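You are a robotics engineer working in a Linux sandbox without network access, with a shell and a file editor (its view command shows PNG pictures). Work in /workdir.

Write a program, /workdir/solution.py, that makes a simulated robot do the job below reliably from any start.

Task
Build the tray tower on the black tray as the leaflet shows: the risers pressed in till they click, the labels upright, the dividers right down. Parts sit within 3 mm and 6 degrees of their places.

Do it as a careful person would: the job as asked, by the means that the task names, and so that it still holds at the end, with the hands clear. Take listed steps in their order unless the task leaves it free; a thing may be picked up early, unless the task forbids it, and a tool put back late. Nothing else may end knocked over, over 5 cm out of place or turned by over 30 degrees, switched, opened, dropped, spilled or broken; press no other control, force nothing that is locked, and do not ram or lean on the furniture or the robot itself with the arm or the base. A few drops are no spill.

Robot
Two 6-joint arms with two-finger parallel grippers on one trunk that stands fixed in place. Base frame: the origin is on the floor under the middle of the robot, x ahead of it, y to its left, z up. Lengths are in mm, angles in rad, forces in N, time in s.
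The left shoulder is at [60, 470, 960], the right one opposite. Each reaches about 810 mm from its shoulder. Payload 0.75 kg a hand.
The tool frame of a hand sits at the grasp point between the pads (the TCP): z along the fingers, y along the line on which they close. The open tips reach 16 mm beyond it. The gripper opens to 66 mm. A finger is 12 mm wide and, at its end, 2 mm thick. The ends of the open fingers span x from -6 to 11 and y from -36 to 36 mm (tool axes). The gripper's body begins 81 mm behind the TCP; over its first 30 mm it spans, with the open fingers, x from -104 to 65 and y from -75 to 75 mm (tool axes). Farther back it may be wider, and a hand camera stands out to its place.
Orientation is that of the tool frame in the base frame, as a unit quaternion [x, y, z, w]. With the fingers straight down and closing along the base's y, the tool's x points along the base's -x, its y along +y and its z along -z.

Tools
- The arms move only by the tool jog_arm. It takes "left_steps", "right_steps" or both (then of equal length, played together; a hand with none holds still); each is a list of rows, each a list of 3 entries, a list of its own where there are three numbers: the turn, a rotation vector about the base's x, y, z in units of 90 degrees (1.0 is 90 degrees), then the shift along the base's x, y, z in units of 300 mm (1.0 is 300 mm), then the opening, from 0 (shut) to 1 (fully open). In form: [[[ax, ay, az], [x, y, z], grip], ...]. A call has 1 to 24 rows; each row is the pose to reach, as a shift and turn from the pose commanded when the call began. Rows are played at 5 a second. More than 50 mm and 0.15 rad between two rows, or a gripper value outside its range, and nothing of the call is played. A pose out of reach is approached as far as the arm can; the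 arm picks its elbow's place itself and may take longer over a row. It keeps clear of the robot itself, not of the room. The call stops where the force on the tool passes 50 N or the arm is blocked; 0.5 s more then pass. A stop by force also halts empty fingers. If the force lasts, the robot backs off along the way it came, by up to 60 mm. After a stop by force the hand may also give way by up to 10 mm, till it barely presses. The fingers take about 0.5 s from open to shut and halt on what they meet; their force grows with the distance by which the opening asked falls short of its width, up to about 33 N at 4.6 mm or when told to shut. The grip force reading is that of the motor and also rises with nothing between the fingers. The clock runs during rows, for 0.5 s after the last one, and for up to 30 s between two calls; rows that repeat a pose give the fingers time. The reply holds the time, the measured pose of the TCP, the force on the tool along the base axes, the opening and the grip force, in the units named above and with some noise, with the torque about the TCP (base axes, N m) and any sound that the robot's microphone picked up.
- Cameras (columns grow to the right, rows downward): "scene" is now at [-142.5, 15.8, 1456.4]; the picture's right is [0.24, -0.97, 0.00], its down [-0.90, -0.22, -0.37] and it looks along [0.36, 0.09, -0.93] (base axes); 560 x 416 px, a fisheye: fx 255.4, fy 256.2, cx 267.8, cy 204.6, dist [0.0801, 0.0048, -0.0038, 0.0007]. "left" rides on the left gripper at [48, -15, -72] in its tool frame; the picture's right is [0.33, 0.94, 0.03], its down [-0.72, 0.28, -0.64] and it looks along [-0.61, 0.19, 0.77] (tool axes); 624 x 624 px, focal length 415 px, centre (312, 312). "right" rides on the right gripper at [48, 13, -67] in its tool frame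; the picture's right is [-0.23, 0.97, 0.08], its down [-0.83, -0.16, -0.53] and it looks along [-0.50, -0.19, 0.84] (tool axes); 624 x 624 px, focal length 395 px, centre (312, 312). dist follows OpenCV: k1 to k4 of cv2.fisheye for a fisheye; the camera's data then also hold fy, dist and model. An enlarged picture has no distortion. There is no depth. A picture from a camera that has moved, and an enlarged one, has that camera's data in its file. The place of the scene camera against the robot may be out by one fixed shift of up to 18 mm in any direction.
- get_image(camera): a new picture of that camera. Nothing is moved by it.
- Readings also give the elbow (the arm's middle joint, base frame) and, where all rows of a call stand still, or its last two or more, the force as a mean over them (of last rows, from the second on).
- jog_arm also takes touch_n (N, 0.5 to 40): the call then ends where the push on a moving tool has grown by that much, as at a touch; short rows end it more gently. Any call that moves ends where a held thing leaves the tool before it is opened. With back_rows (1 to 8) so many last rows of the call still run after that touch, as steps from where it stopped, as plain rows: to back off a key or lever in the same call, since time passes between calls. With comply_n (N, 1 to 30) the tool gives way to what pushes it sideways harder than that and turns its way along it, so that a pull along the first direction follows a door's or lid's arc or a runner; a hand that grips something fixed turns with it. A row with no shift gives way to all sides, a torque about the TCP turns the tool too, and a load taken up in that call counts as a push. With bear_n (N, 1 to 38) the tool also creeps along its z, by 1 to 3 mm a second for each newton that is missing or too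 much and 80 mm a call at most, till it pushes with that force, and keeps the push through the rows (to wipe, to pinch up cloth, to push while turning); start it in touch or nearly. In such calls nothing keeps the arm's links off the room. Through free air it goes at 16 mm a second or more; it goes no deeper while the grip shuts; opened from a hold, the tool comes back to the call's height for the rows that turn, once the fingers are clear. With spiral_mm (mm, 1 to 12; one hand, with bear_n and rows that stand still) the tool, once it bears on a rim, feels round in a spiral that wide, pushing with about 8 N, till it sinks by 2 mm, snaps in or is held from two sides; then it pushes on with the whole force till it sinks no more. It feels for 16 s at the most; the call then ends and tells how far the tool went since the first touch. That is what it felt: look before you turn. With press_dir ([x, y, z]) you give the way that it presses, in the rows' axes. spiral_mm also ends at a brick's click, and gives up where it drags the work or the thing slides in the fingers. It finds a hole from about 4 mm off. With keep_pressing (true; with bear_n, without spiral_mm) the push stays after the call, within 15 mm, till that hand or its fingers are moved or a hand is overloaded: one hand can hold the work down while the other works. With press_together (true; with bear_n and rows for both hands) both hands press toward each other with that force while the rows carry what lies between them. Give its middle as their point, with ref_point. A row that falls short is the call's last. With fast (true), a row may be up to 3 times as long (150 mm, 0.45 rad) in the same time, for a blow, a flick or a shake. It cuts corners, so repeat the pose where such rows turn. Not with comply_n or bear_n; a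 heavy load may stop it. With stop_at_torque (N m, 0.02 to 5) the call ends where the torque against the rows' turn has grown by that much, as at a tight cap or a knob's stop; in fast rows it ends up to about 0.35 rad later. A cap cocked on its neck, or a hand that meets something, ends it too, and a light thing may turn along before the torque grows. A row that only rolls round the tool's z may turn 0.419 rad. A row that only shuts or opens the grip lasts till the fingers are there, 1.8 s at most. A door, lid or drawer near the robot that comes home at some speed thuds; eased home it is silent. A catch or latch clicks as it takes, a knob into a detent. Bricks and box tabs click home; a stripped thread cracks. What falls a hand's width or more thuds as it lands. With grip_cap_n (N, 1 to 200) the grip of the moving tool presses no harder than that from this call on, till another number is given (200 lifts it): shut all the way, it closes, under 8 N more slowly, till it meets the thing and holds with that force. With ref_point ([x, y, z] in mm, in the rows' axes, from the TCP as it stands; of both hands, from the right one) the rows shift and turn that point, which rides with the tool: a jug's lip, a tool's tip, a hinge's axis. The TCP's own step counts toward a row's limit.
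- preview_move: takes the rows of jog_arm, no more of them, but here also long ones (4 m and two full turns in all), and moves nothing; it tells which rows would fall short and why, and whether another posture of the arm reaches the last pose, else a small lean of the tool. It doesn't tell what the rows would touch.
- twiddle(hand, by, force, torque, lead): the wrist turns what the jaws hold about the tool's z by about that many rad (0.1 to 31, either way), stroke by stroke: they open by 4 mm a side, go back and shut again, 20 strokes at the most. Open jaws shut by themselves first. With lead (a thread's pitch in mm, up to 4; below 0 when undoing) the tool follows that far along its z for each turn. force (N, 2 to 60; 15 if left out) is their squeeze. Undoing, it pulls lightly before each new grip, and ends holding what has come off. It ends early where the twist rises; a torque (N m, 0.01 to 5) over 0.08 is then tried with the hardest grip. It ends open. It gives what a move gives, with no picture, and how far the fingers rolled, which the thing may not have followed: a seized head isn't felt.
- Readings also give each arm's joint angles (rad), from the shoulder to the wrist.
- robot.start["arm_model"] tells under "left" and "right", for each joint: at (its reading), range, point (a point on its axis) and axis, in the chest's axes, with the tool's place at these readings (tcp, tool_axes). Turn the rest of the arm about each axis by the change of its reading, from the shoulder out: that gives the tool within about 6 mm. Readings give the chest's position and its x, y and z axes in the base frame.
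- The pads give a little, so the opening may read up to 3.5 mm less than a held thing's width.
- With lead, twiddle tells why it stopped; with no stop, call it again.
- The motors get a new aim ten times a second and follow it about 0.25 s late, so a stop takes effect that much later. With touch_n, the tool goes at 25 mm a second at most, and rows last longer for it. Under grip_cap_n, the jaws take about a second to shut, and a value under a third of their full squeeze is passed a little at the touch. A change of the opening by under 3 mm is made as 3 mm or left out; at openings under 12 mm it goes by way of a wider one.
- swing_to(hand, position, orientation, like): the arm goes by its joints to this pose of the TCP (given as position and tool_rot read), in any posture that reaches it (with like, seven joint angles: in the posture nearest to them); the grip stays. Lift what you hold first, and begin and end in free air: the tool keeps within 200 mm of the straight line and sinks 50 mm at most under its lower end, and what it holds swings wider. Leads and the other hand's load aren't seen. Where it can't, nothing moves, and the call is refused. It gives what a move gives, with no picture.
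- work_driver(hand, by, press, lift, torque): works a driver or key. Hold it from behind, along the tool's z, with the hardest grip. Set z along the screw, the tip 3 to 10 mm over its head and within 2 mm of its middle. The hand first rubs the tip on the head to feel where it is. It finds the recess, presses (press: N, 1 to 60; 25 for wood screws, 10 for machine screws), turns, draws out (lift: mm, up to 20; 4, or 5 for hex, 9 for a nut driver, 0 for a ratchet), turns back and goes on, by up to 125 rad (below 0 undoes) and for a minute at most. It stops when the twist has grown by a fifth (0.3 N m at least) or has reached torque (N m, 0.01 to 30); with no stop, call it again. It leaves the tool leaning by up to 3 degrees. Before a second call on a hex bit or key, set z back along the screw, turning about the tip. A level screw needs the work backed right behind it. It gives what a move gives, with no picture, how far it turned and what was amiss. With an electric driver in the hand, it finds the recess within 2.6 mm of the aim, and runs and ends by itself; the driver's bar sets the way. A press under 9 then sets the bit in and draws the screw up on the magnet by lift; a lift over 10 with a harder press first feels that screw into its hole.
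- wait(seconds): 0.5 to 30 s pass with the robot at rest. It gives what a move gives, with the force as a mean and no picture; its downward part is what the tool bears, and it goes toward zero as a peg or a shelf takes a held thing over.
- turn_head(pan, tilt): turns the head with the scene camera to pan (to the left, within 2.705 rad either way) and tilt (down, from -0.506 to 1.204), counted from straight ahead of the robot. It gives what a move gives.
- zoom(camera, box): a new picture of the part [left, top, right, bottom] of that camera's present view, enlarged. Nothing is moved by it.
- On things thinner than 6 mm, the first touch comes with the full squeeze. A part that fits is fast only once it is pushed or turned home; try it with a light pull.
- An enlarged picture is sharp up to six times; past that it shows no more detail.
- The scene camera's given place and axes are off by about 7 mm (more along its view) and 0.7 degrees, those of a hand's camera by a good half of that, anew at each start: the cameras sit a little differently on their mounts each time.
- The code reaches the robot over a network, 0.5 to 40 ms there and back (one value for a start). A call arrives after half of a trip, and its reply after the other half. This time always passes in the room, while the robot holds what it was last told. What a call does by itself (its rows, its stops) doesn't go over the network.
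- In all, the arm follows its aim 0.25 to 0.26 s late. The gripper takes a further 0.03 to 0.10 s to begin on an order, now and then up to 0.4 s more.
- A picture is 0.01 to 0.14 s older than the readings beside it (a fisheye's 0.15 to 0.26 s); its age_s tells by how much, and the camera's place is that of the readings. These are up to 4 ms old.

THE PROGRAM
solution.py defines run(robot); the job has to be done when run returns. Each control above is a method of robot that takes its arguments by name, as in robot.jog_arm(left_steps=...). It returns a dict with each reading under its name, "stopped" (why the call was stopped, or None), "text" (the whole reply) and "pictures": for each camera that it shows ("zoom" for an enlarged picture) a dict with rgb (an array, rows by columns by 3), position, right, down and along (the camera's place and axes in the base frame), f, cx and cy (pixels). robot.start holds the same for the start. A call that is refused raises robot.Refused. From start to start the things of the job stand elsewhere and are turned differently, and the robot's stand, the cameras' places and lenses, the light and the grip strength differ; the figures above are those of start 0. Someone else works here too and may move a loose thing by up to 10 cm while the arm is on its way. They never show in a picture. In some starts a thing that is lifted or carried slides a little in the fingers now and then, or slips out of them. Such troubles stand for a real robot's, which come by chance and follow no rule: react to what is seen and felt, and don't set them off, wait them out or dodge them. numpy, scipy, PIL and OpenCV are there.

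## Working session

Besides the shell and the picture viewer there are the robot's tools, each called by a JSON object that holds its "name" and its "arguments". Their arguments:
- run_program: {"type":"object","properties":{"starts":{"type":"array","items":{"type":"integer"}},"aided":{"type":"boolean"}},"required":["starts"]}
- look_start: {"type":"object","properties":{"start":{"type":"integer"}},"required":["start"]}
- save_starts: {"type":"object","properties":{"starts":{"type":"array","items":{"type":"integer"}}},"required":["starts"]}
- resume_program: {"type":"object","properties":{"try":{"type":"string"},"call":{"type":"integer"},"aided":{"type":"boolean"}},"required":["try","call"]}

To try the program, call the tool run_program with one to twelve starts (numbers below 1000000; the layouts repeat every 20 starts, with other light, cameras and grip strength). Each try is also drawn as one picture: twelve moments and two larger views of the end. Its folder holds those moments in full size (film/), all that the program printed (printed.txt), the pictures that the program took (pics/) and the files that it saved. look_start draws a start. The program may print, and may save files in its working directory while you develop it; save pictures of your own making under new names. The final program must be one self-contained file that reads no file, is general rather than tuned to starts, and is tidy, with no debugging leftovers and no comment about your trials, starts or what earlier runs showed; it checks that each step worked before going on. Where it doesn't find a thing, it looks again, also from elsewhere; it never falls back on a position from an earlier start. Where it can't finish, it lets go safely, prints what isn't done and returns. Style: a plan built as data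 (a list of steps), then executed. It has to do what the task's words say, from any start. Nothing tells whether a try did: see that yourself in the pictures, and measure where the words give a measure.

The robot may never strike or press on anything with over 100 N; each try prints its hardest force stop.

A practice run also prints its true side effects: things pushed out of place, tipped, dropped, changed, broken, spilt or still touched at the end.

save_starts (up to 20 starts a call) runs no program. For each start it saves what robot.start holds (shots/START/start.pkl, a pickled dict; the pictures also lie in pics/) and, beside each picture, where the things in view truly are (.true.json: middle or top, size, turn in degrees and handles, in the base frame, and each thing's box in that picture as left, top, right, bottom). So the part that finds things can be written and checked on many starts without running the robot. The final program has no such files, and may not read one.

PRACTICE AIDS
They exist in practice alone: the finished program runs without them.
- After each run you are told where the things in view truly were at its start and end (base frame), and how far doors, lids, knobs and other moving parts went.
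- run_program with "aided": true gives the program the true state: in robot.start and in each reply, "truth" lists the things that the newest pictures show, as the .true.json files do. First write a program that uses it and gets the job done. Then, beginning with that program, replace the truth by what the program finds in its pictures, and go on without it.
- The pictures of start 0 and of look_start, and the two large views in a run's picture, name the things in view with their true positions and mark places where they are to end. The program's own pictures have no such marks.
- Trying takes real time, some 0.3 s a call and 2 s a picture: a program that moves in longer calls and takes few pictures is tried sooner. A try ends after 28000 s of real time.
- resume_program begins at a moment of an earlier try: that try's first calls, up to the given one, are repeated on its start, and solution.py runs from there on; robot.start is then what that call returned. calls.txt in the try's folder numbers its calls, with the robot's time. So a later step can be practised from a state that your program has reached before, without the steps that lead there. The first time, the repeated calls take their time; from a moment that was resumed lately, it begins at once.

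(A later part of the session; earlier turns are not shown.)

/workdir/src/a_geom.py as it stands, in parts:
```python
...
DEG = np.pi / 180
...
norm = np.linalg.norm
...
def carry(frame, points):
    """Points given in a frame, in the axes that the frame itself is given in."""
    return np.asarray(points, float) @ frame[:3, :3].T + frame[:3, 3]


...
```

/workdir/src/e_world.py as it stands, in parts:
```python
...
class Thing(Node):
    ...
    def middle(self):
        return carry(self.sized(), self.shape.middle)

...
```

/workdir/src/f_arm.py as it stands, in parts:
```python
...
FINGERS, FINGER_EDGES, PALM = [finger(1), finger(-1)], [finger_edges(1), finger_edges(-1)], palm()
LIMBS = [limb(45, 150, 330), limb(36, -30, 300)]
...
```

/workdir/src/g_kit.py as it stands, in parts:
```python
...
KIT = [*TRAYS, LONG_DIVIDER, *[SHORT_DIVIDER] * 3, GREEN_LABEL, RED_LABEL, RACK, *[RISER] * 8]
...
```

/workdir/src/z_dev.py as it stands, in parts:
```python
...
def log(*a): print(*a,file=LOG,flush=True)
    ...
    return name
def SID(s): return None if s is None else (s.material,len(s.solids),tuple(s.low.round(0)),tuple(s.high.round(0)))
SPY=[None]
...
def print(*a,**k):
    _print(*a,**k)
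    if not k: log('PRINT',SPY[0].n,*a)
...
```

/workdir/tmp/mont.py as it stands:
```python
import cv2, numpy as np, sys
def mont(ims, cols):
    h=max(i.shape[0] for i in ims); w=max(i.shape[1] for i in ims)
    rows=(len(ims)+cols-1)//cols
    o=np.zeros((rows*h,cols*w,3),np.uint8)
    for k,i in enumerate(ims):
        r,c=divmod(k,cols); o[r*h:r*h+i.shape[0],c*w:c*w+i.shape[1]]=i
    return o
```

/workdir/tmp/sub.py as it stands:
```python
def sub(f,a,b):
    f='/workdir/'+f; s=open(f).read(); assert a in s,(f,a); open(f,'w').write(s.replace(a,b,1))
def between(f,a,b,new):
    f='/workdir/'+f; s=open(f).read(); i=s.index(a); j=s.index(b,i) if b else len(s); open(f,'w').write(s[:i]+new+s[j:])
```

```bash
cd /workdir; grep -n "^=\|^>\|PRINT\|FAILED\|WIDE" runs/013_start15/log.txt | cut -c1-120 | sed 's/\[ 0\.  0\. /[/' | awk '{printf "%s; ", $0} /^[0-9]+:=/{print ""}' | cut -c1-900
```

```text
2:> 17 11.5 r36 calibrate right; 8:> 27 41.6 r46 calibrate left; 14:= 38 63.7 r59 do green label[-120.    0.    3.]; 
15:> 38 63.7 r59 pick green label l0@[23.]; 23:> 52 76.5 r70 put left; 39:> 71 93.3 r92 let_go left green label; 41:   L013 75 |x|=2.5 gre:789/0.63 bla:2296/0.74 WIDE  0.6s; 44:> 75 97.3 r96 press_home green label; 45:   L014 81 |x|=1.2 gre:761/0.73 WIDE  0.3s; 54:> 94 126.1 r117 let_go right green label; 59:= 98 129.1 r120 do riser[ 85.1  -94.55  21.2 ]; 
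60:> 98 129.1 r121 pick riser l35@[54.]; 68:> 114 153.2 r137 put left; 87:> 136 173.2 r158 let_go left riser; 92:= 140 176.8 r161 do riser[85.1  94.55 21.2 ]; 
93:> 140 176.8 r161 pick riser l14@[54.]; 101:> 154 191.7 r174 put left; 121:> 176 208.4 r197 let_go left riser; 126:= 180 212.6 r201 do riser[-85.1  -94.55  21.2 ]; 
127:> 180 212.6 r201 pick riser l14@[54.]; 135:> 194 225.9 r212 put left; 156:> 217 246.3 r238 let_go left riser; 161:= 221 250.0 r242 do riser[-85.1   94.55  21.2 ]; 
162:> 221 250.0 r243 pick riser l0f@[54.]; 170:> 232 261.6 r256 put left; 192:> 260 283.5 r289 let_go left riser; 197:= 264 287.2 r293 do blue tray[ 0.   0.  84.9]; 
198:> 264 287.2 r293 pick blue tray l0@[ 2. 87. 13.]; 206:> 277 299.1 r303 put left; 225:> 303 319.5 r330 let_go left blue tray; 230:> 307 324.0 r334 press_home blue tray; 243:> 327 350.8 r359 let_go right blue tray; 248:> 331 353.8 r363 press_home blue tray; 261:> 352 381.8 r390 let_go left blue tray; 266:> 356 385.2 r394 press_home blue tray; 279:> 376 412.0 r419 let_go right blue tray; 284:= 380 415.1 r423 do red label[-120.    0.    3.]; 
285:> 380 415.1 r423 pick red label l0f@[23.]; 293:> 395 435.7 r438 put left; 311:> 421 458.6 r470 let_go left red label; 316:= 425 462.2 r476 do riser[ 85.1  -94.55  21.2 ]; 
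317:> 425 462.2 r476 pick riser l42@[54.]; 325:> 440 478.4 r488 put left; 347:> 470 505.5 r538 let_go left riser; 352:> 474 509.3 r544 press_home riser; 362:> 489 533.7 r569 let_go right riser; 367:= 493 536.7 r573 do riser[85.1  94.55 21.2 ]; 
368:> 493 536.7 r573 pick riser l14@[54.]; 369:   L085 499 |x|=4.3 ris:459/0.92 WIDE  0.2s; 376:> 510 559.7 r591 put left; 396:> 536 579.8 r638 let_go left riser; 401:= 540 583.2 r643 do riser[-85.1  -94.55  21.2 ]; 
402:> 540 583.2 r643 pick riser l14@[54.]; 403:   L093 543 |x|=4.3 ris:515/0.76 WIDE  0.2s; 410:> 554 596.9 r655 put left; 427:   L098 575 |x|=1.4 ris:459/0.96 blu:1390/0.84 WIDE  0.3s; 430:> 575 615.7 r700 let_go left riser; 435:= 579 620.2 r707 do riser[-85.1   94.55  21.2 ]; 
436:> 579 620.2 r707 pick riser l21@[54.]; 444:> 593 635.5 r719 put left; 461:   L105 614 |x|=1.7 ris:516/0.96 blu:2450/0.81 WIDE  0.4s; 464:> 614 653.4 r762 let_go left riser; 469:= 618 657.1 r767 do pen tray[ 0.   0.  84.9]; 
470:> 618 657.1 r767 pick pen tray r0f@[ 0. 84. 13.]; 478:> 631 675.6 r784 put right; 497:> 658 698.0 r825 let_go right pen tray; 502:> 662 701.4 r831 press_home pen tray; 518:> 684 728.9 r881 let_go left pen tray; 523:> 688 733.0 r889 press_home pen tray; 536:> 709 760.6 r934 let_go right pen tray; 541:> 713 763.8 r939 press_home pen tray; 554:> 735 792.1 r981 let_go left pen tray; 559:> 739 795.7 r987 press_home pen tray; 572:> 758 811.5 r1025 let_go left pen tray; 577:= 762 815.6 r1037 do long divider[0. 0. 3.]; 
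578:> 762 815.6 r1037 pick long divider r-30@[14.  0. 23.]; 586:> 776 835.4 r1051 put right; 638:> 844 888.1 r1202 let_go right long divider; 643:= 848 891.5 r1208 do short divider[56.07  0.    3.  ]; 
644:> 848 891.5 r1208 pick short divider r-10f@[16.  0. 23.]; 652:> 859 904.4 r1221 put right; 677:> 888 927.6 r1286 let_go right short divider; 682:= 892 931.3 r1293 do short divider[0. 0. 3.]; 
683:> 892 931.3 r1293 pick short divider r10@[-16.   0.  23.]; 691:> 903 944.1 r1305 put right; 711:> 931 968.4 r1370 let_go right short divider; 716:> 935 971.8 r1376 press_home short divider; 732:> 957 1001.6 r1450 let_go left short divider; 734:   L157 961 |x|=3.1 sho:1840/0.13 pen:6618/0.88 WIDE FAILED 0.8s; 736:PRINT 961 the short divider or the pen tray is not where it was thought to be; 737:> 961 1004.8 r1455 recover; 739:> 966 1013.1 r1460 press_home short divider; 740:   L158 970 |x|=2.4 sho:2014/0.35  FAILED 0.4s; 742:PRINT 970 the short divider is not where it was thought to be; 743:> 970 1020.9 r1465 recover; 745:> 976 1029.8 r1472 press_home short divider; 746:   L159 980 |x|=2.2 sho:1743/0.58 WIDE  0.4s; 748:   L160 983 |x|=0.9 sho:1760/0.86 WIDE  0.4s; 762:> 1000 1056.9 r1541 let_go left short divider; 764:   L161 1004 |x|=3.3 sho:1729/0.41 pen:6051/0.85 WIDE  0.6s; 767:> 
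```

```bash
cd /workdir; cat tmp/m.py | head -20; python tmp/m.py tmp/o.png 1 0.95 runs/013_start10/L010*.jpg runs/013_start10/L016*.jpg
```

```text
#!/usr/bin/env python3
# usage: m.py out cols scale files...
import sys,cv2
sys.path.insert(0,'/workdir/tmp')
from mont import *
out,cols,sc=sys.argv[1],int(sys.argv[2]),float(sys.argv[3])
ims=[]
for f in sys.argv[4:]:
    im=cv2.imread(f)
    if im is None: print('missing',f); continue
    im=cv2.resize(im,None,fx=sc,fy=sc,interpolation=cv2.INTER_CUBIC if sc>1 else cv2.INTER_AREA)
    p=f.split('/')
    cv2.putText(im,(p[-3] if len(p)>2 else '')+' '+p[-1][:-4],(4,14),0,0.45,(0,255,255),1)
    ims.append(im)
cv2.imwrite(out,mont(ims,cols))
```

View /workdir/tmp/o.png

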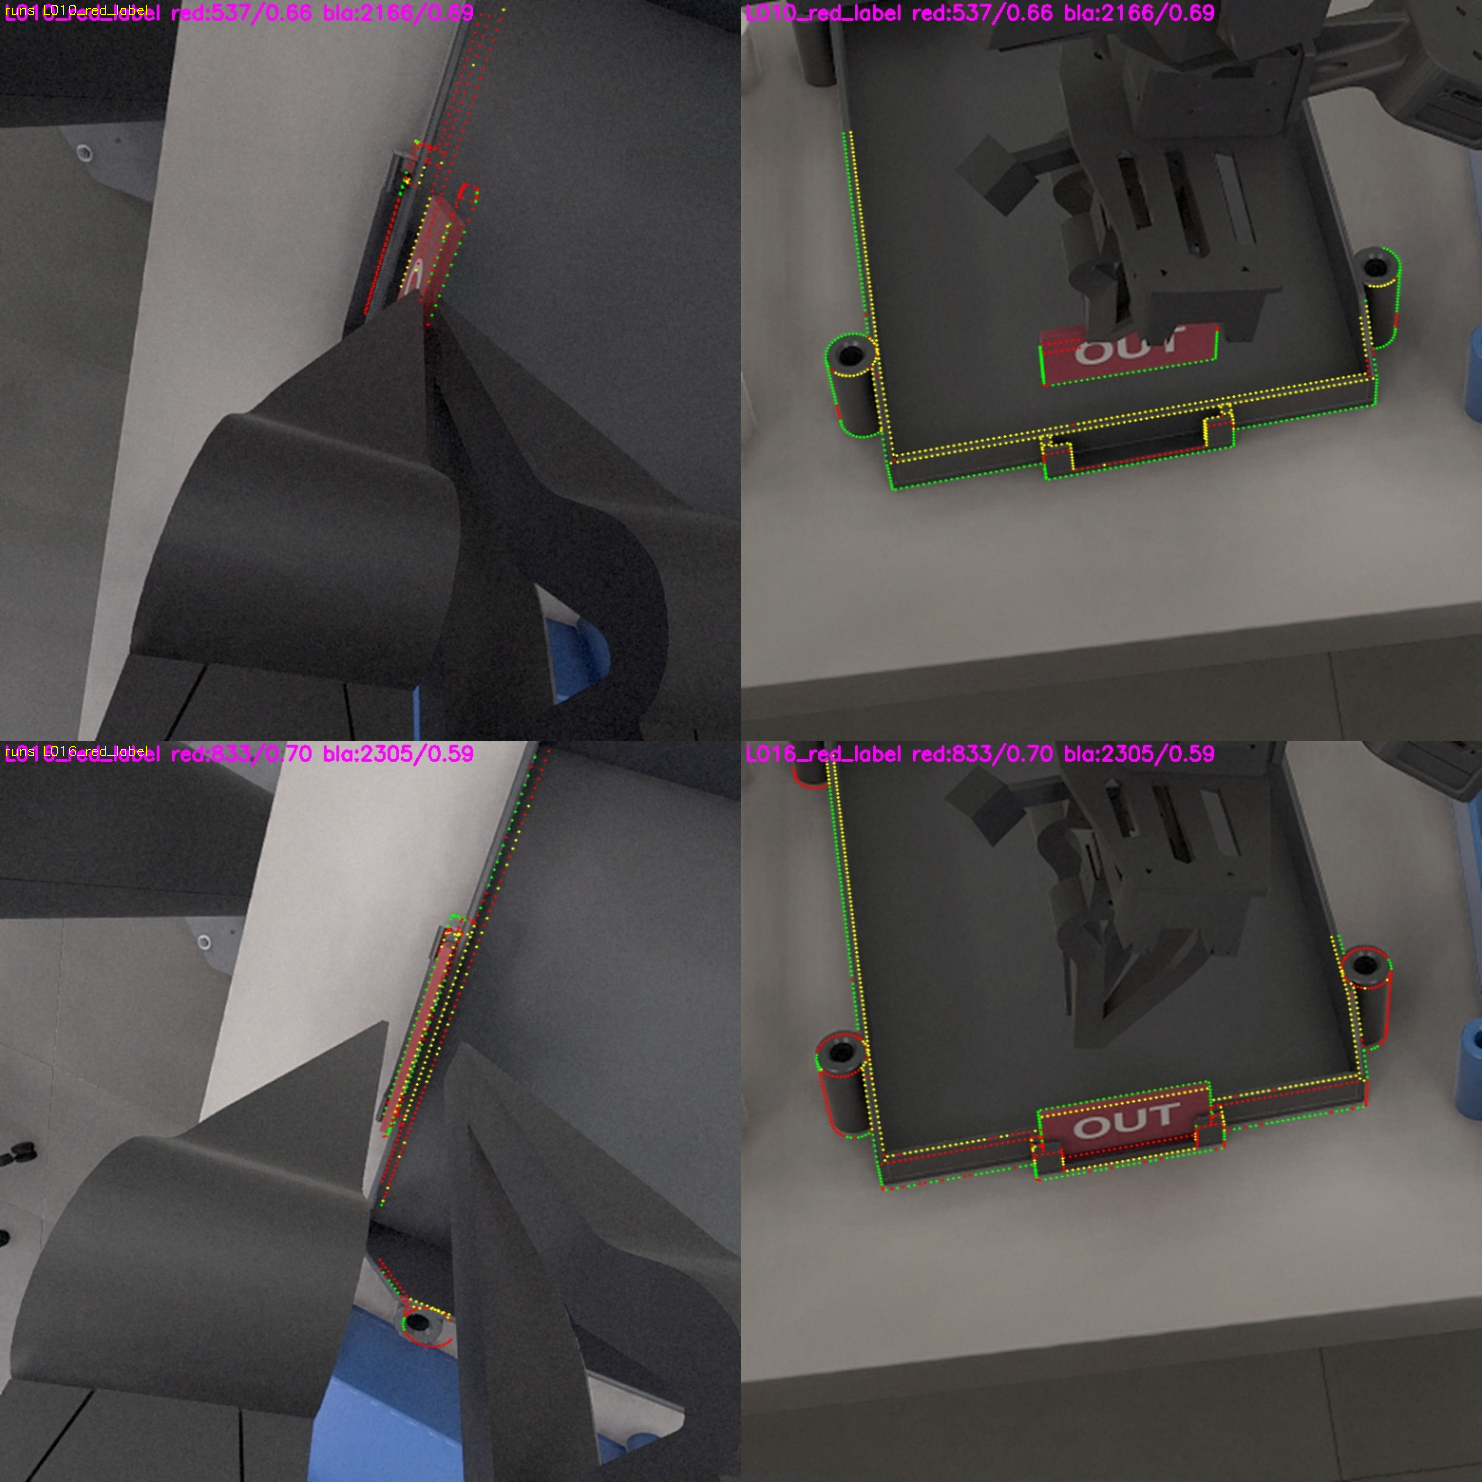

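```bash
cd /workdir; sed -n 1,13p runs/013_start10/log.txt | cut -c1-170; sed -n 1,13p runs/013_start15/log.txt | cut -c1-170; PYTHONPATH=tmp python - <<'E'
from sub import *
between('tmp/dev.py','def shape_for','def loadlook','''KINDS=list({k.name:k for k in KIT}.values())
def shape_for(sid,name):
    if sid is None: return None
    m,n,lo,hi=sid[:4]
    for k in KINDS:
        if k.name==name: return k.stored if len(sid)>4 and sid[4]<len(k.shape.edges) else k.shape
    return min([PALM]+FINGERS+LIMBS,key=lambda s:norm(s.low-lo)+norm(s.high-hi))
''')
sub('src/z_dev.py','tuple(s.high.round(0)))','tuple(s.high.round(0)),len(s.edges))')
E
cat > tmp/t14.py <<'E'
from dev import *
for f in sorted(glob.glob(sys.argv[1]+'/L*.pkl'))[int(sys.argv[2]):int(sys.argv[3]):int(sys.argv[4]) if len(sys.argv)>4 else 1]:
    w,shots,things=loadlook(f); N=w.nodes; J=[n for n in N if isinstance(n,Joints)]; T={n.name:n for n in N if isinstance(n,Thing)}
    bl=T['black tray']; tr=min([u for u in w.truth if 'memo' in u['name']],key=lambda u:norm(u['centre']-bl.middle()),default=None)
    if tr is None: continue
    sd=np.sqrt(np.diag(w.covariance))
    print(f[-20:-4].split('/')[-1][:10],f'scale {w.scale:.4f}+-{sd[0]:.4f} true {max(tr["size"])/242.3:.3f}','bl',(bl.middle()-tr['centre']).round(1),'L',(J[0].offsets/DEG).round(1),'+-',(sd[J[0].span]/DEG).round(1),'base',(carry(J[0].parent.local,J[0].chain.shoulder)-J[0].chain.shoulder).round(1))
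E
python tmp/t14.py runs/013_start10 0 18; python tmp/t14.py runs/013_start15 0 160 12
```

```text
> 17 15.7 r37 calibrate right
    grip 25 w 25.6 0.0
    grip 66.0 w 65.5 0.1
   L001 23 |x|=3.3 blu:1897/0.93   0.2s
   L002 25 |x|=2.9 blu:2078/0.97   0.2s
   L003 27 |x|=3.3 blu:1538/0.97   0.2s
> 27 48.1 r49 calibrate left
    grip 25 w 25.6 0.1
    grip 66.0 w 65.5 0.0
   L004 35 |x|=3.4 pen:3319/0.91   0.2s
   L005 37 |x|=3.1 pen:3267/0.94   0.2s
   L006 39 |x|=3.0 pen:3750/0.94   0.2s
= 39 70.2 r64 do red label[-120.    0.    3.]
   ! 6 8.9 jog_arm None ['right hand out of reach, approached as far as the arm can: row 1 (row 1: the arm is stretched; short by 24.0 mm and 0.017 rad)']
> 17 11.5 r36 calibrate right
    grip 25 w 24.6 0.1
    grip 66.0 w 66.0 0.0
   L001 23 |x|=1.4 pen:2939/0.89   0.2s
   L002 25 |x|=3.2 pen:3624/0.95   0.2s
   L003 27 |x|=1.1 pen:2906/0.96   0.1s
> 27 41.6 r46 calibrate left
    grip 25 w 25.5 0.1
    grip 66.0 w 65.6 0.1
   L004 34 |x|=0.7 blu:2182/0.87   0.2s
   L005 36 |x|=2.5 blu:1879/0.93   0.2s
   L006 38 |x|=1.9 blu:2164/0.97   0.2s
L001_blue_ scale 0.9754+-0.0026 true 1.007 bl [ -4.1 -24.1  14.8] L [0. 0. 0. 0. 0. 0.] +- [1.3 0.7 0.7 3.5 2.8 2.8] base [0. 0. 0.]
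L002_blue_ scale 0.9737+-0.0025 true 1.007 bl [ -3.7 -23.4  13.1] L [0. 0. 0. 0. 0. 0.] +- [1.3 0.7 0.7 3.5 2.8 2.8] base [0. 0. 0.]
L003_blue_ scale 0.9764+-0.0022 true 1.007 bl [ -3.8 -23.8  10.8] L [0. 0. 0. 0. 0. 0.] +- [1.3 0.7 0.7 3.5 2.8 2.8] base [0. 0. 0.]
L004_pen_t scale 0.9787+-0.0021 true 1.007 bl [ -3.7 -24.5   9.3] L [0. 0. 0. 0. 0. 0.] +- [1.3 0.7 0.7 3.5 2.8 2.8] base [0. 0. 0.]
L005_pen_t scale 0.9791+-0.0021 true 1.007 bl [ -4.1 -24.2   6.9] L [-2.4  0.8 -1.  -2.   2.7 -0.6] +- [0.7 0.5 0.6 0.4 0.7 0.8] base [17.9 -8.9  1.8]
L006_pen_t scale 0.9817+-0.0020 true 1.007 bl [ -4.2 -24.9   5.1] L [-2.1  0.6 -0.4 -2.1  2.2 -0.2] +- [0.5 0.4 0.5 0.3 0.5 0.5] base [16.9 -9.2  2.6]
L007_red_l scale 0.9827+-0.0019 true 1.007 bl [ -4.3 -24.9   5. ] L [-1.4  0.8 -0.7 -1.9  2.6  0.4] +- [0.4 0.4 0.4 0.3 0.4 0.3] base [ 13.7 -13.7   2.4]
L008_red_l scale 0.9824+-0.0019 true 1.007 bl [ -4.3 -24.8   4.6] L [-1.2  0.8 -0.6 -1.7  2.5  0.6] +- [0.3 0.4 0.3 0.2 0.3 0.3] base [ 12.9 -15.5   2.8]
L009_red_l scale 0.9825+-0.0019 true 1.007 bl [ -4.3 -24.8   4.7] L [-1.2  0.8 -0.7 -1.7  2.5  0.6] +- [0.3 0.4 0.3 0.2 0.3 0.3] base [ 12.9 -15.5   2.7]
L010_red_l scale 0.9828+-0.0018 true 1.007 bl [ -4.3 -24.9   4.5] L [-1.2  0.8 -0.6 -1.8  2.5  0.6] +- [0.3 0.4 0.3 0.2 0.3 0.3] base [ 13.1 -15.3   2.8]
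L011_red_l scale 0.9832+-0.0017 true 1.007 bl [ -4.4 -24.9   4.9] L [-1.1  0.6 -0.6 -1.7  2.6  0.8] +- [0.2 0.3 0.3 0.2 0.3 0.2] base [ 13.1 -16.2   2.5]
L012_red_l scale 0.9833+-0.0017 true 1.007 bl [ -4.2 -24.8   4.9] L [-1.1  0.5 -0.6 -1.7  2.6  0.7] +- [0.2 0.3 0.3 0.1 0.3 0.2] base [ 13.2 -16.1   2.4]
L013_red_l scale 0.9833+-0.0017 true 1.007 bl [ -4.2 -24.9   4.9] L [-1.1  0.5 -0.6 -1.7  2.6  0.7] +- [0.2 0.3 0.3 0.1 0.3 0.2] base [ 13.3 -16.    2.4]
L014_red_l scale 0.9835+-0.0017 true 1.007 bl [ -4.4 -25.1   4.9] L [-1.1  0.4 -0.6 -1.7  2.6  0.7] +- [0.2 0.3 0.3 0.1 0.3 0.2] base [ 13.4 -16.    2.4]
L015_red_l scale 0.9837+-0.0017 true 1.007 bl [ -3.1 -25.    3.9] L [-1.1  0.4 -0.5 -1.7  2.6  0.7] +- [0.2 0.3 0.3 0.1 0.3 0.2] base [ 13.5 -16.1   2.3]
L016_red_l scale 0.9837+-0.0016 true 1.007 bl [ -3.5 -24.7   5. ] L [-1.1  0.3 -0.5 -1.7  2.6  0.7] +- [0.2 0.3 0.3 0.1 0.3 0.2] base [ 13.7 -16.2   2.3]
L017_red_l scale 0.9833+-0.0016 true 1.007 bl [ -5.3 -24.9   4.9] L [-1.1  0.5 -0.6 -1.7  2.6  0.7] +- [0.2 0.3 0.3 0.1 0.3 0.2] base [ 13.4 -16.3   2.5]
L018_red_l scale 0.9845+-0.0016 true 1.007 bl [ -4.6 -25.2   4.8] L [-0.9  0.5 -0.7 -1.7  2.8  0.9] +- [0.2 0.3 0.3 0.1 0.3 0.2] base [ 12.6 -16.9   2.3]
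L001_pen_t scale 0.9234+-0.0026 true 0.929 bl [0.9 6.8 3.7] L [0. 0. 0. 0. 0. 0.] +- [1.3 0.7 0.7 3.5 2.8 2.8] base [0. 0. 0.]
L013_green scale 0.9245+-0.0017 true 0.929 bl [1.8 5.8 0.7] L [-1.3 -0.1 -0.1  1.5 -0.6 -0.4] +- [0.2 0.3 0.3 0.1 0.3 0.2] base [6.  8.5 1.1]
L025_riser scale 0.9244+-0.0011 true 0.929 bl [2.  4.5 0.6] L [-1.3  0.1 -0.2  1.4 -0.5 -0.4] +- [0.2 0.2 0.2 0.1 0.2 0.1] base [6.3 8.6 0.9]
L037_riser scale 0.9244+-0.0010 true 0.929 bl [1.8 4.4 0.6] L [-1.4  0.1 -0.2  1.4 -0.5 -0.5] +- [0.2 0.2 0.2 0.1 0.2 0.1] base [6.5 8.8 0.9]
L049_blue_ scale 0.9243+-0.0009 true 0.929 bl [2.1 4.6 0.8] L [-1.4  0.1 -0.1  1.4 -0.5 -0.5] +- [0.2 0.2 0.2 0.1 0.2 0.1] base [6.6 8.9 0.7]
L061_blue_ scale 0.9246+-0.0008 true 0.929 bl [1.9 4.7 0.9] L [-1.4  0.1 -0.1  1.4 -0.5 -0.5] +- [0.2 0.2 0.1 0.1 0.2 0.1] base [6.8 8.9 0.7]
L073_red_l scale 0.9248+-0.0008 true 0.929 bl [2.3 4.7 0.5] L [-1.4  0.1 -0.1  1.5 -0.5 -0.5] +- [0.2 0.2 0.1 0.1 0.1 0.1] base [6.9 8.8 0.3]
L085_riser scale 0.9243+-0.0007 true 0.929 bl [2.7 5.1 1. ] L [-1.4  0.  -0.2  1.5 -0.3 -0.5] +- [0.2 0.2 0.1 0.1 0.1 0.1] base [ 7.2  9.  -0.1]
L097_riser scale 0.9243+-0.0007 true 0.929 bl [2.6 5.  1. ] L [-1.4  0.1 -0.3  1.5 -0.3 -0.5] +- [0.2 0.2 0.1 0.1 0.1 0.1] base [ 7.2  9.2 -0.1]
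L109_pen_t scale 0.9244+-0.0007 true 0.929 bl [2.8 5.  0.9] L [-1.4  0.1 -0.3  1.5 -0.3 -0.5] +- [0.2 0.1 0.1 0.1 0.1 0.1] base [ 7.4  9.4 -0.2]
L121_pen_t scale 0.9243+-0.0006 true 0.929 bl [2.9 4.9 0.8] L [-1.4  0.1 -0.2  1.5 -0.3 -0.5] +- [0.2 0.1 0.1 0.1 0.1 0.1] base [ 7.4  9.3 -0.2]
133_long_d scale 0.9243+-0.0006 true 0.929 bl [3.5 5.1 1. ] L [-1.4  0.1 -0.2  1.4 -0.3 -0.5] +- [0.2 0.1 0.1 0.1 0.1 0.1] base [ 7.4  9.3 -0. ]
45_short_d scale 0.9242+-0.0006 true 0.929 bl [3.2 5.1 1. ] L [-1.4  0.1 -0.2  1.4 -0.3 -0.5] +- [0.2 0.1 0.1 0.1 0.1 0.1] base [7.4 9.3 0. ]
57_short_d scale 0.9243+-0.0006 true 0.929 bl [2.6 5.  1. ] L [-1.4  0.1 -0.2  1.4 -0.4 -0.5] +- [0.2 0.1 0.1 0.  0.1 0.1] base [7.3 9.3 0.1]
```

```bash
cd /workdir; cat > tmp/lg.sh <<'E'
#!/bin/bash
# lg.sh run from to : compact log
sed -n "$2,$3p" /workdir/runs/$1/log.txt | sed -E 's/ +/ /g; s/\[ /[/g; s/ \]/]/g; s/\. / /g; s/\.\]/]/g; s/ [0-9.]+s$//; s/^ \[[a-z ]+ true/ T/; s/ bear [0-9]+/ b/; s/ off / /; s/est-true/d/' | awk '/^ (b|T|grip|misfit) /{printf "%s;", $0; next} {printf "\n%s", $0}' | sed -E 's/ F \[[-0-9.]+ [-0-9.]+ ([-0-9.]+)\]/ F\1/g'
E
chmod +x tmp/lg.sh; tmp/lg.sh 013_start15 14 92;  tmp/lg.sh 013_start15 197 284; tmp/lg.sh 013_start15 470 502;  tmp/lg.sh 013_start15 577 770
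```

```text
= 38 63.7 r59 do green label[-120 0 3]
> 38 63.7 r59 pick green label l0@[0 0 23]
 L007 41 |x|=1.6 gre:538/0.92 T [462 452 763] yaw 130.0 tilt 0 d [8.3 3.2 2.6] lean 0.2];
 L008 44 |x|=1.2 gre:572/0.95 T [462 452 763] yaw 130.0 tilt 0 d [8.5 3.6 1.6] lean 0.2]; grip 0 w 1.8 20.2;
 L009 52 |x|=1.0 gre:620/0.95 T [462 453 807] yaw 130.0 tilt 0 d [8.5 2.8 2.3] lean 0.7];
> 52 76.5 r70 put left
 L010 56 |x|=1.4 gre:341/0.89 bla:1828/0.76 T [271 29 804] yaw 76.0 tilt 1 d [2.3 4.7 2.9] lean 1.0];
 L011 59 |x|=1.7 gre:353/0.70 bla:1617/0.74 T [274 22 776] yaw 77.0 tilt 1 d [1.8 5.1 4.1] lean 0.2]; b 0N [0.4 -1.2 17.7] F3 ; b 1N [0.4 -0.9 15.5] F3 ; b 1N [-0.6 -0.4 10.9] F1.6 ; b 1N [-0.9 0.8 7] F3.6 ; b 1N [-0.7 1.3 3.1] F4.1 ; b 1N [-0.3 0.7 2.9] F9.8 ; b 4N [-0.2 0.5 2.7] F9.4 ; b 5N [-0.2 0.4 2.7] F14.9 ;
 L012 71 |x|=2.8 gre:344/0.66 bla:1422/0.73 T [273 22 762] yaw 76.0 tilt 2 d [0.9 5.2 2.5] lean 4.0]; misfit [-1.7 -2.5 3.2] rise 4.0 lean 4.0;
> 71 93.3 r92 let_go left green label grip 16.0 w 15.8 0.0;
 L013 75 |x|=2.5 gre:789/0.63 bla:2296/0.74 WIDE T [273 22 761] yaw 76.0 tilt 1 d [1.5 6.5 0.9] lean 3.0]; misfit [-1.4 -0.4 0.6] rise 1.1 lean 3.0;
> 75 97.3 r96 press_home green label
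 L014 81 |x|=1.2 gre:761/0.73 WIDE T [273 22 761] yaw 76.0 tilt 1 d [2.2 6.5 1.1] lean 0.8];
 L015 84 |x|=0.4 gre:621/0.81 T [273 22 761] yaw 76.0 tilt 1 d [2.2 6.5 1.2] lean 0.7]; grip 0 w 1.8 21.0; b 0N [-2.2 -0.7 -0.4] F2.5 ; b 2N [-2.1 -0.6 -0.5] F6.4 ; b 5N [-2 -0.4 -0.6] F9.3 ; b 8N [-1.9 -0.3 -0.6] F12.1 ;
> 94 126.1 r117 let_go right green label grip 16.0 w 15.8 0.0;
 L016 98 |x|=2.3 gre:842/0.78 bla:2359/0.75 T [273 23 761] yaw 76.0 tilt 0 d [2.5 6.1 0.6] lean 1.5]; misfit [0.9 0.1 0.5] rise 0.5 lean 1.5;
= 98 129.1 r120 do riser[85.1 -94.55 21.2]
> 98 129.1 r121 pick riser l35@[0 0 54]
 L017 103 |x|=1.3 ris:607/0.83 T [629 393 786] yaw 30.0 tilt 0 d [7.9 0.9 1.2] lean 0.1];
 L018 106 |x|=0.7 ris:640/0.84 T [629 393 786] yaw 30.0 tilt 0 d [7.8 0.8 1.5] lean 0.4]; grip 0 w 10.8 21.3;
 L019 114 |x|=0.3 ris:685/0.86 T [630 393 830] yaw 31.0 tilt 0 d [8.2 0.3 2] lean 0.2];
> 114 153.2 r137 put left
 L020 118 |x|=2.6 ris:601/0.90 bla:1085/0.82 T [432 -104 844] yaw 50.0 tilt 3 d [0.2 3.9 1.9] lean 2.5];
 L021 121 |x|=1.6 ris:606/0.92 bla:1110/0.81 T [441 -105 822] yaw 51.0 tilt 0 d [0.2 4.4 1.4] lean 0.2];
 L022 125 |x|=1.9 ris:607/0.90 bla:1104/0.79 T [436 -108 820] yaw 51.0 tilt 0 d [0.5 3.8 1.7] lean 0.4]; b 0N [1 0.8 16.8] F2.2 ; b 0N [-0.3 -0.4 13.8] F3.8 ; b 1N [0.2 -1.2 12.5] F5.2 ; b 2N [-0.9 0.8 7.9] F3 ; b 1N [-0.8 0.8 6.7] F5.1 ; b 2N [-0.8 0.9 6] F7 ; b 5N [-0.5 0.6 5.1] F9 ;
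 ! 133 172.3 jog_arm None ['heard: snap'] b 5N [-0.6 0.4 1.5] F7.2 CLICK;
 L023 136 |x|=0.5 ris:475/0.89 bla:1154/0.77 T [435 -107 799] yaw 48.0 tilt 1 d [1.1 3.6 1.4] lean 0.7]; misfit [-0.2 -0.2 0.8] rise 0.9 lean 0.7;
> 136 173.2 r158 let_go left riser grip 26.1 w 26.6 0.1;
 L024 140 |x|=1.1 ris:593/0.90 bla:1096/0.78 T [436 -107 799] yaw 48.0 tilt 1 d [0 3.5 1.5] lean 0.7]; misfit [-0.1 -0.2 0.8] rise 0.9 lean 0.7;
= 140 176.8 r161 do riser[85.1 94.55 21.2]
= 264 287.2 r293 do blue tray[0 0 84.9]
> 264 287.2 r293 pick blue tray l0@[2 87 13]
 L049 267 |x|=2.0 blu:3260/0.95 T [442 236 763] yaw -98.0 tilt 0 d [5.3 3.3 0.7] lean 0.0];
 L050 270 |x|=0.8 blu:3221/0.96 T [442 236 763] yaw -98.0 tilt 0 d [5.3 3.4 0.6] lean 0.0]; grip 0 w 2.2 20.6;
 L051 277 |x|=0.9 blu:2555/0.96 T [440 234 804] yaw -98.0 tilt 1 d [6.3 4.2 0.1] lean 0.9];
> 277 299.1 r303 put left
 L052 280 |x|=1.7 blu:2710/0.90 bla:567/0.81 T [377 -4 884] yaw -104.0 tilt 1 d [2 4.6 1.5] lean 0.8];
 L053 283 |x|=0.9 blu:2667/0.88 bla:751/0.78 T [380 0 857] yaw -104.0 tilt 0 d [2.6 4.5 1.2] lean 0.3];
 L054 288 |x|=1.4 blu:2703/0.88 bla:748/0.78 T [379 -2 857] yaw -104.0 tilt 0 d [2.3 4.6 1.1] lean 0.2]; b 0N [0.2 -0.7 14.1] F2 ; b 2N [-0.6 0.4 12.2] F1.3 ; b 2N [-1.5 0.8 9] F1.2 ; b 2N [-1.1 0.7 4.3] F1.1 ; b 2N [-0.9 0.7 1.8] F2.5 ; b 3N [-0.8 0.6 1.7] F7.3 ; b 6N [-0.4 0.2 1.7] F7.8 ; b 9N [-0.2 -0.1 1.6] F14.2 ; b 10N [-0.2 -0.1 1.5] F13.7 ;
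 L055 303 |x|=0.7 blu:2705/0.92 bla:1022/0.78 T [377 -3 843] yaw -104.0 tilt 0 d [1.7 4.8 1.9] lean 0.4]; misfit [-0.3 -0.2 2.7] rise 3.4 lean 0.4;
> 303 319.5 r330 let_go left blue tray grip 15.7 w 15.4 0.1;
 L056 307 |x|=1.8 blu:3371/0.92 bla:1069/0.80 T [377 -3 843] yaw -104.0 tilt 0 d [1.9 4.7 1.8] lean 0.4]; misfit [-0.1 -0.1 2.6] rise 3.4 lean 0.4;
> 307 324.0 r334 press_home blue tray
 L057 313 |x|=1.7 blu:3072/0.93 T [377 -3 843] yaw -104.0 tilt 0 d [2 4.6 1.9] lean 0.4];
 L058 316 |x|=0.8 blu:3105/0.92 T [377 -3 843] yaw -104.0 tilt 0 d [1.9 4.6 2] lean 0.4]; grip 0 w 2.2 21.0; b 0N [1.6 0.9 2.3] F12.4 ; b 2N [1.5 0.9 2.3] F10.6 ; b 5N [0.5 0.1 1.6] F11.9 ; b 8N [0.4 0.1 1.6] F15.4 ; b 12N [0.3 0.1 1.6] F17.8 ; b 16N [-0 -0.1 1.6] F17.7 ; b 20N [-0.1 -0.3 1.3] F22 ;
> 327 350.8 r359 let_go right blue tray grip 15.7 w 15.4 0.1;
 L059 331 |x|=1.4 blu:3094/0.93 bla:730/0.79 T [377 -3 842] yaw -104.0 tilt 0 d [1.4 4.5 2.4] lean 0.0]; misfit [-0.5 -0.2 2] rise 2.1 lean 0.0;
> 331 353.8 r363 press_home blue tray
 L060 337 |x|=1.5 blu:3481/0.92 T [377 -3 842] yaw -104.0 tilt 0 d [1.5 4.5 2.4] lean 0.1];
 L061 340 |x|=1.2 blu:3419/0.91 T [377 -3 842] yaw -104.0 tilt 0 d [1.4 4.5 2.5] lean 0.1]; grip 0 w 2.2 21.3; b 0N [-0.2 -0.8 1.4] F5.3 ; b 2N [-0.3 -0.6 1.3] F3.8 ; b 5N [-0.3 -0.5 1.3] F11.2 ; b 8N [-0.3 -0.5 1.3] F13 ; b 12N [-0.2 -0.4 1.3] F14.2 ; b 16N [-0.3 -0.3 1.2] F17.3 ; b 20N [-0.3 -0.1 1.1] F21.5 ;
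> 352 381.8 r390 let_go left blue tray grip 15.7 w 15.4 0.2;
 L062 356 |x|=0.7 blu:3475/0.92 bla:1058/0.80 T [376 -3 842] yaw -104.0 tilt 0 d [2.1 4.9 2.5] lean 0.1]; misfit [-0.9 0 2] rise 2.1 lean 0.1;
> 356 385.2 r394 press_home blue tray
 L063 362 |x|=1.4 blu:3090/0.93 T [376 -3 842] yaw -104.0 tilt 0 d [2.6 5 2.1] lean 0.1];
 L064 365 |x|=1.5 blu:3145/0.93 T [376 -3 842] yaw -104.0 tilt 0 d [2.2 4.9 2] lean 0.1]; grip 0 w 2.2 21.1; b 0N [0.1 0.1 1.7] F13.9 ; b 2N [0.2 0.2 1.7] F13.3 ; b 5N [0.1 0.1 1.7] F11.9 ; b 8N [0.1 0.1 1.6] F15.9 ; b 12N [-0 -0.2 1.6] F17.3 ; b 16N [-0.1 -0.2 1.5] F21.8 ; b 20N [-0.1 -0.2 1.3] F25.2 ;
> 376 412.0 r419 let_go right blue tray grip 15.7 w 15.4 0.0;
 L065 380 |x|=1.8 blu:3092/0.92 bla:709/0.77 T [377 -3 842] yaw -104.0 tilt 0 d [1.7 4.9 1.7] lean 0.1]; misfit [-0.7 0.1 1.6] rise 1.8 lean 0.1;
= 380 415.1 r423 do red label[-120 0 3]
> 618 657.1 r767 pick pen tray r0f@[0 84 13]
 L107 623 |x|=0.8 pen:6104/0.86 T [349 -232 759] yaw -95.0 tilt 0 d [-1.6 6.1 1.2] lean 0.0];
 L108 626 |x|=0.7 pen:6096/0.85 T [349 -232 759] yaw -95.0 tilt 0 d [-1.6 6.1 1.2] lean 0.0]; grip 0 w 7.0 20.4;
 L109 631 |x|=1.6 pen:6171/0.91 T [347 -232 802] yaw -94.0 tilt 1 d [-1.8 6.2 1.7] lean 1.0];
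> 631 675.6 r784 put right
 L110 635 |x|=0.9 pen:5742/0.88 blu:552/0.92 T [383 -2 949] yaw -103.0 tilt 1 d [2.2 4.9 1.7] lean 1.3];
 L111 638 |x|=1.8 pen:5739/0.87 blu:661/0.92 T [383 -5 933] yaw -104.0 tilt 0 d [2.9 5 2.2] lean 0.3];
 L112 643 |x|=1.5 pen:5816/0.87 blu:727/0.88 T [378 -4 932] yaw -104.0 tilt 0 d [3.1 4.9 1.3] lean 0.3]; b 0N [-0 0.3 14.1] F-1 ; b 1N [-0.1 0.2 13.8] F1.8 ; b 4N [0.4 -1.6 11.8] F-0.8 ; b 3N [0.4 -1.3 8.1] F2.3 ; b 3N [0.2 -0.3 4.4] F2 ; b 3N [0.5 -0.5 1.7] F6.4 ; b 4N [0.8 0.1 1.5] F13.6 ; b 7N [0.8 0.1 1.5] F12.9 ; b 10N [0.8 0 1.5] F13.5 ;
 L113 658 |x|=1.1 pen:5702/0.88 blu:786/0.84 T [381 -3 919] yaw -104.0 tilt 0 d [2.4 5 1] lean 0.1]; misfit [0.5 0.3 1.6] rise 2.1 lean 0.1;
> 658 698.0 r825 let_go right pen tray grip 20.85 w 21.1 0.1;
 L114 662 |x|=0.9 pen:5960/0.91 blu:983/0.83 T [381 -3 919] yaw -104.0 tilt 0 d [2.2 5 1.2] lean 0.1]; misfit [0.2 0.2 1.8] rise 1.9 lean 0.1;
> 662 701.4 r831 press_home pen tray
= 762 815.6 r1037 do long divider[0 0 3]
> 762 815.6 r1037 pick long divider r-30@[14 0 23]
 L127 767 |x|=1.0 lon:1237/0.91 T [398 -364 757] yaw 164.0 tilt 0 d [-5.9 7.3 6.4] lean 0.0];
 L128 770 |x|=1.1 lon:1339/0.92 T [398 -364 757] yaw 164.0 tilt 0 d [-5.6 7 5.8] lean 0.1]; grip 0 w 1.8 21.4;
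 L129 776 |x|=1.1 lon:1954/0.90 T [399 -366 799] yaw 165.0 tilt 1 d [-5.9 7.1 4.6] lean 0.8];
> 776 835.4 r1051 put right
 L130 780 |x|=1.7 lon:1359/0.89 pen:3979/0.90 T [379 -2 958] yaw -14.0 tilt 3 d [4.4 3.9 4] lean 3.6];
 L131 783 |x|=1.9 lon:1366/0.90 pen:4198/0.89 T [378 -4 947] yaw -13.0 tilt 0 d [4.5 4.5 3.8] lean 0.2]; b 0N [0.3 -0.1 32.2] F-0.2 ; b 2N [-0.3 -0.9 32] F-2.2 ; b 5N [-0.8 -0.8 28.1] F-0.4 ; b 4N [-0.6 -0.5 28] F4.3 ; b 5N [-0.6 -0.4 28] F4.8 ;
 L132 793 |x|=1.3 lon:1335/0.93 pen:3906/0.88 T [378 -3 950] yaw -14.0 tilt 0 d [4.1 4.5 3] lean 0.5]; misfit [-0.8 0.7 31.5] rise 32.4 lean 0.5;
 L133 797 |x|=1.5 lon:1324/0.95 pen:3976/0.89 T [380 -4 951] yaw -14.0 tilt 1 d [3.1 4.8 1] lean 0.5]; b 0N [0.5 0.6 30.5] F2.1 ; b 1N [0.5 0.5 28.9] F1.8 ; b 1N [0.2 -0.2 25.6] F5.4 ; b 1N [0.5 0.9 23.5] F4.8 ; b 2N [0.2 0.1 19.7] F5.3 ; b 2N [0 -0.2 15.1] F4.7 ; b 2N [0.1 0.1 13.6] F9.2 ; b 3N [0.3 0.3 13.5] F12.2 ; b 6N [0.2 0.2 13.5] F13.6 ; b 10N [0.1 -0 13.4] F15.9 ; b 13N [0.1 -0.1 13.5] F17.4 ; b 14N [0.1 -0.2 13.4] F17.5 ;
 L134 815 |x|=2.1 lon:1360/0.94 pen:3616/0.81 T [378 -4 933] yaw -14.0 tilt 7 d [3.8 4.9 0.5] lean 7.2]; misfit [-2.1 0.8 11.9] rise 25.3 lean 7.2;
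 L135 819 |x|=1.9 lon:1381/0.93 pen:3794/0.89 T [378 -2 954] yaw -14.0 tilt 0 d [2.9 5.5 0.4] lean 1.1];
 L136 824 |x|=2.1 lon:1352/0.96 pen:3888/0.90 T [381 -5 953] yaw -14.0 tilt 1 d [3 4.8 0.9] lean 0.6]; b 0N [-0.1 0.4 32.3] F2.5 ; b 2N [-0.5 -0.7 27.7] F0.8 ; b 1N [-0.5 0.3 23.9] F3.6 ; b 1N [-0.2 0.3 21.5] F3.2 ; b 2N [-0.3 -0.4 18.5] F3.7 ; b 2N [-0.1 -0.1 14.4] F3.2 ; b 2N [-0.4 -0.3 11] F2.7 ; b 2N [-0.4 -0.5 6.8] F3.9 ; b 2N [-0.3 -0.4 2.1] F3.5 ; b 2N [0.3 0.7 -0.2] F4.1 ; b 3N [0.6 1.1 -0.9] F10.8 ; b 6N [0.5 1 -0.9] F10.8 ; b 9N [0.3 0.6 -1] F13.6 ; b 12N [0.5 0.5 -0.9] F15.1 ; b 14N [0.1 -0 -0.9] F18.3 ;
 L137 844 |x|=2.1 lon:1168/0.92 pen:2623/0.90 T [380 -5 920] yaw -14.0 tilt 1 d [2.2 5.7 0.8] lean 1.3]; misfit [0.3 0.4 -0.7] rise -0.1 lean 1.3;
> 844 888.1 r1202 let_go right long divider grip 16.0 w 15.8 0.0;
 L138 848 |x|=1.3 lon:1236/0.96 pen:4594/0.89 T [380 -4 920] yaw -14.0 tilt 0 d [1.8 5 1.5] lean 0.5]; misfit [0.1 0.4 -0.2] rise 0.6 lean 0.5;
= 848 891.5 r1208 do short divider[56.07 0 3]
> 848 891.5 r1208 pick short divider r-10f@[16 0 23]
 L139 851 |x|=1.6 sho:889/0.97 T [391 -405 763] yaw 165.0 tilt 0 d [-4.3 5.6 1.2] lean 0.0];
 L140 854 |x|=0.5 sho:865/0.94 T [391 -405 763] yaw 165.0 tilt 0 d [-4.3 5.7 1.3] lean 0.0]; grip 0 w 1.8 20.9;
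 L141 859 |x|=1.1 sho:1090/0.95 T [391 -404 807] yaw 166.0 tilt 1 d [-4.5 5.9 1.7] lean 1.0];
> 859 904.4 r1221 put right
 L142 863 |x|=1.7 sho:1762/0.88 pen:4507/0.88 T [329 5 957] yaw 76.0 tilt 3 d [3.2 6.1 2.3] lean 2.9];
 L143 866 |x|=2.0 sho:1907/0.92 pen:4443/0.89 T [333 8 950] yaw 76.0 tilt 0 d [2.9 5.7 2.8] lean 0.5];
 L144 870 |x|=0.9 sho:1915/0.91 pen:4434/0.89 T [329 8 951] yaw 76.0 tilt 0 d [3.3 5.4 2.5] lean 0.2]; b 0N [-0.3 -1.1 29.9] F3.1 ; b 0N [0.4 -0.5 28.3] F3.8 ; b 2N [0.2 -0.4 27.8] F2.1 ; b 4N [-0.1 -1.1 25.8] F1.3 ; b 4N [-0.6 -0.9 21.7] F3.3 ; b 4N [-0.4 -0.5 17.2] F3.4 ; b 4N [-0.4 -0.6 12.3] F5.1 ; b 3N [-0.1 -0.2 8.2] F2.8 ; b 3N [-0.2 -0.5 3.3] F4.3 ; b 3N [0 0.1 1.8] F5.1 ; b 4N [0.4 0.3 0.7] F12.1 ; b 5N [0.5 0.4 0.6] F14.2 ; b 8N [0.3 0.5 0.6] F13.6 ; b 11N [0 0.1 0.5] F15.1 ; b 14N [-0.2 -0.3 0.6] F17.1 ;
 L145 888 |x|=0.7 sho:1649/0.92 pen:3744/0.88 T [329 7 920] yaw 76.0 tilt 0 d [2.5 5.5 2.1] lean 0.2]; misfit [-0.2 -0.9 0.6] rise 0.7 lean 0.2;
> 888 927.6 r1286 let_go right short divider grip 16.0 w 15.8 0.1;
 L146 892 |x|=0.6 sho:1835/0.97 pen:4967/0.90 T [329 7 920] yaw 76.0 tilt 0 d [2.6 5.4 1.9] lean 0.3]; misfit [-0.2 -1 0.4] rise 0.4 lean 0.3;
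= 892 931.3 r1293 do short divider[0 0 3]
> 892 931.3 r1293 pick short divider r10@[-16 0 23]
 L147 895 |x|=2.1 sho:888/0.96 T [385 -427 763] yaw 165.0 tilt 0 d [-4.6 6.1 1.2] lean 0.1];
 L148 898 |x|=0.3 sho:864/0.90 T [385 -427 763] yaw 165.0 tilt 0 d [-4.6 6.1 1.2] lean 0.1]; grip 0 w 1.8 21.1;
 L149 903 |x|=0.6 sho:1102/0.88 T [386 -427 808] yaw 165.0 tilt 1 d [-4 5.7 2.1] lean 0.7];
> 903 944.1 r1305 put right
 L150 907 |x|=1.2 sho:1734/0.92 pen:3872/0.85 T [379 -7 953] yaw 77.0 tilt 3 d [2.6 5.1 2.2] lean 3.0];
 L151 910 |x|=1.3 sho:1874/0.84 pen:3940/0.87 T [381 -6 953] yaw 76.0 tilt 0 d [1.9 5.2 2.1] lean 0.4];
 L152 915 |x|=1.0 sho:1876/0.85 pen:3961/0.88 T [379 -5 949] yaw 77.0 tilt 0 d [2.4 4.9 2.8] lean 0.1]; b 0N [0.3 -0 27.7] F2.1 ; b 0N [0.6 0.6 23.9] F5.2 ; b 0N [0.3 0.1 18] F3.8 ; b 0N [0.3 -0.3 13.8] F9.8 ; b 0N [0.4 -0.2 13.7] F11.8 ; b 2N [0.2 -0.3 13.7] F3.6 ; b 5N [-0.1 -0.6 13.7] F5.7 ; b 8N [-0.3 -0.6 13.5] F9.6 ; b 12N [-0.4 -0.8 13.3] F13.9 ; b 14N [-0.5 -0.8 13.2] F18.3 ;
 L153 931 |x|=1.8 sho:1733/0.95 pen:3887/0.89 T [379 -5 935] yaw 76.0 tilt 6 d [2.8 5.7 2.2] lean 5.8]; misfit [0.7 1.2 15.5] rise 23.6 lean 5.8;
> 931 968.4 r1370 let_go right short divider grip 16.0 w 15.8 0.1;
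 L154 935 |x|=0.7 sho:1975/0.97 pen:4998/0.87 T [379 -5 935] yaw 76.0 tilt 6 d [2.7 5.6 2.3] lean 5.9]; misfit [0.6 1.1 15.7] rise 23.7 lean 5.9;
> 935 971.8 r1376 press_home short divider
 L155 941 |x|=1.1 sho:2023/0.96 T [379 -5 935] yaw 76.0 tilt 6 d [2.8 5.6 2.2] lean 5.9];
 L156 944 |x|=0.7 sho:1940/0.95 T [379 -5 935] yaw 76.0 tilt 6 d [2.9 5.6 2.2] lean 5.9]; grip 0 w 1.8 20.9; b 0N [1 -0.1 9] F0.9 ; b 0N [1.3 -0.1 0.9] F5.4 ; b 0N [1.1 -0 0.9] F8.9 ; b 2N [1.1 -0.1 0.9] F7.5 ; b 5N [0.9 0.1 0.9] F11.5 ; b 8N [-0.2 0.9 0.8] F13.8 ; b 12N [-0.7 1.7 0.9] F13.8 ; b 16N [-1 2 0.9] F16.7 ; b 21N [-1 2.1 0.8] F23.2 ; b 25N [-1 4.9 -11] F20.8 ;
> 957 1001.6 r1450 let_go left short divider grip 16.0 w 15.8 0.0;
 L157 961 |x|=3.1 sho:1840/0.13 pen:6618/0.88 WIDE FAILED T [378 -2 920] yaw -13.0 tilt 0 d [3.9 2.6 17.2] lean 5.9];
PRINT 961 the short divider or the pen tray is not where it was thought to be
> 961 1004.8 r1455 recover misfit [0.6 1.1 15.6] rise 23.8 lean 5.9;
> 966 1013.1 r1460 press_home short divider
 L158 970 |x|=2.4 sho:2014/0.35 FAILED T [378 -2 920] yaw -13.0 tilt 0 d [3.9 2.6 17.2] lean 5.9];
PRINT 970 the short divider is not where it was thought to be
> 970 1020.9 r1465 recover misfit [0.6 1.1 15.6] rise 23.8 lean 5.9;
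> 976 1029.8 r1472 press_home short divider
 L159 980 |x|=2.2 sho:1743/0.58 WIDE T [378 -2 920] yaw -13.0 tilt 0 d [-7.1 6.2 13.3] lean 4.1];
 L160 983 |x|=0.9 sho:1760/0.86 WIDE T [378 -2 920] yaw -13.0 tilt 0 d [-1.4 0.2 5.2] lean 1.1]; grip 0 w 1.8 20.8; b 0N [0 2.1 13.4] F3.6 ; b 2N [0.9 0.6 13.4] F4.3 ; b 5N [0.8 0.7 13.4] F6.6 ; b 8N [0.7 0.7 13.4] F10.5 ; b 12N [0.7 0.6 13.3] F17.6 ; b 16N [0.2 0.9 13] F17.3 ; b 21N [0.1 1.1 13] F21.7 ; b 25N [-0 2.4 4.5] F23.9 ; b 21N [0.7 1.7 1.6] F25.7 ; b 22N [0.6 1.3 -2.5] F25.5 ; b 22N [0.7 0.7 -6.4] F25.7 ;
> 1000 1056.9 r1541 let_go left short divider grip 16.0 w 15.8 0.1;
 L161 1004 |x|=3.3 sho:1729/0.41 pen:6051/0.85 WIDE T [381 -4 920] yaw -14.0 tilt 0 d [-0.4 6 10.1] lean 2.2]; misfit [-2.3 1.1 8.9] rise 11.1 lean 2.2;
> 1004 1059.9 r1554 press_home short divider
 L162 1010 |x|=2.5 sho:1612/0.97 WIDE T [381 -4 920] yaw -14.0 tilt 0 d [0.3 4.5 4.4] lean 0.9];
 L163 1013 |x|=2.0 sho:1781/0.93
```

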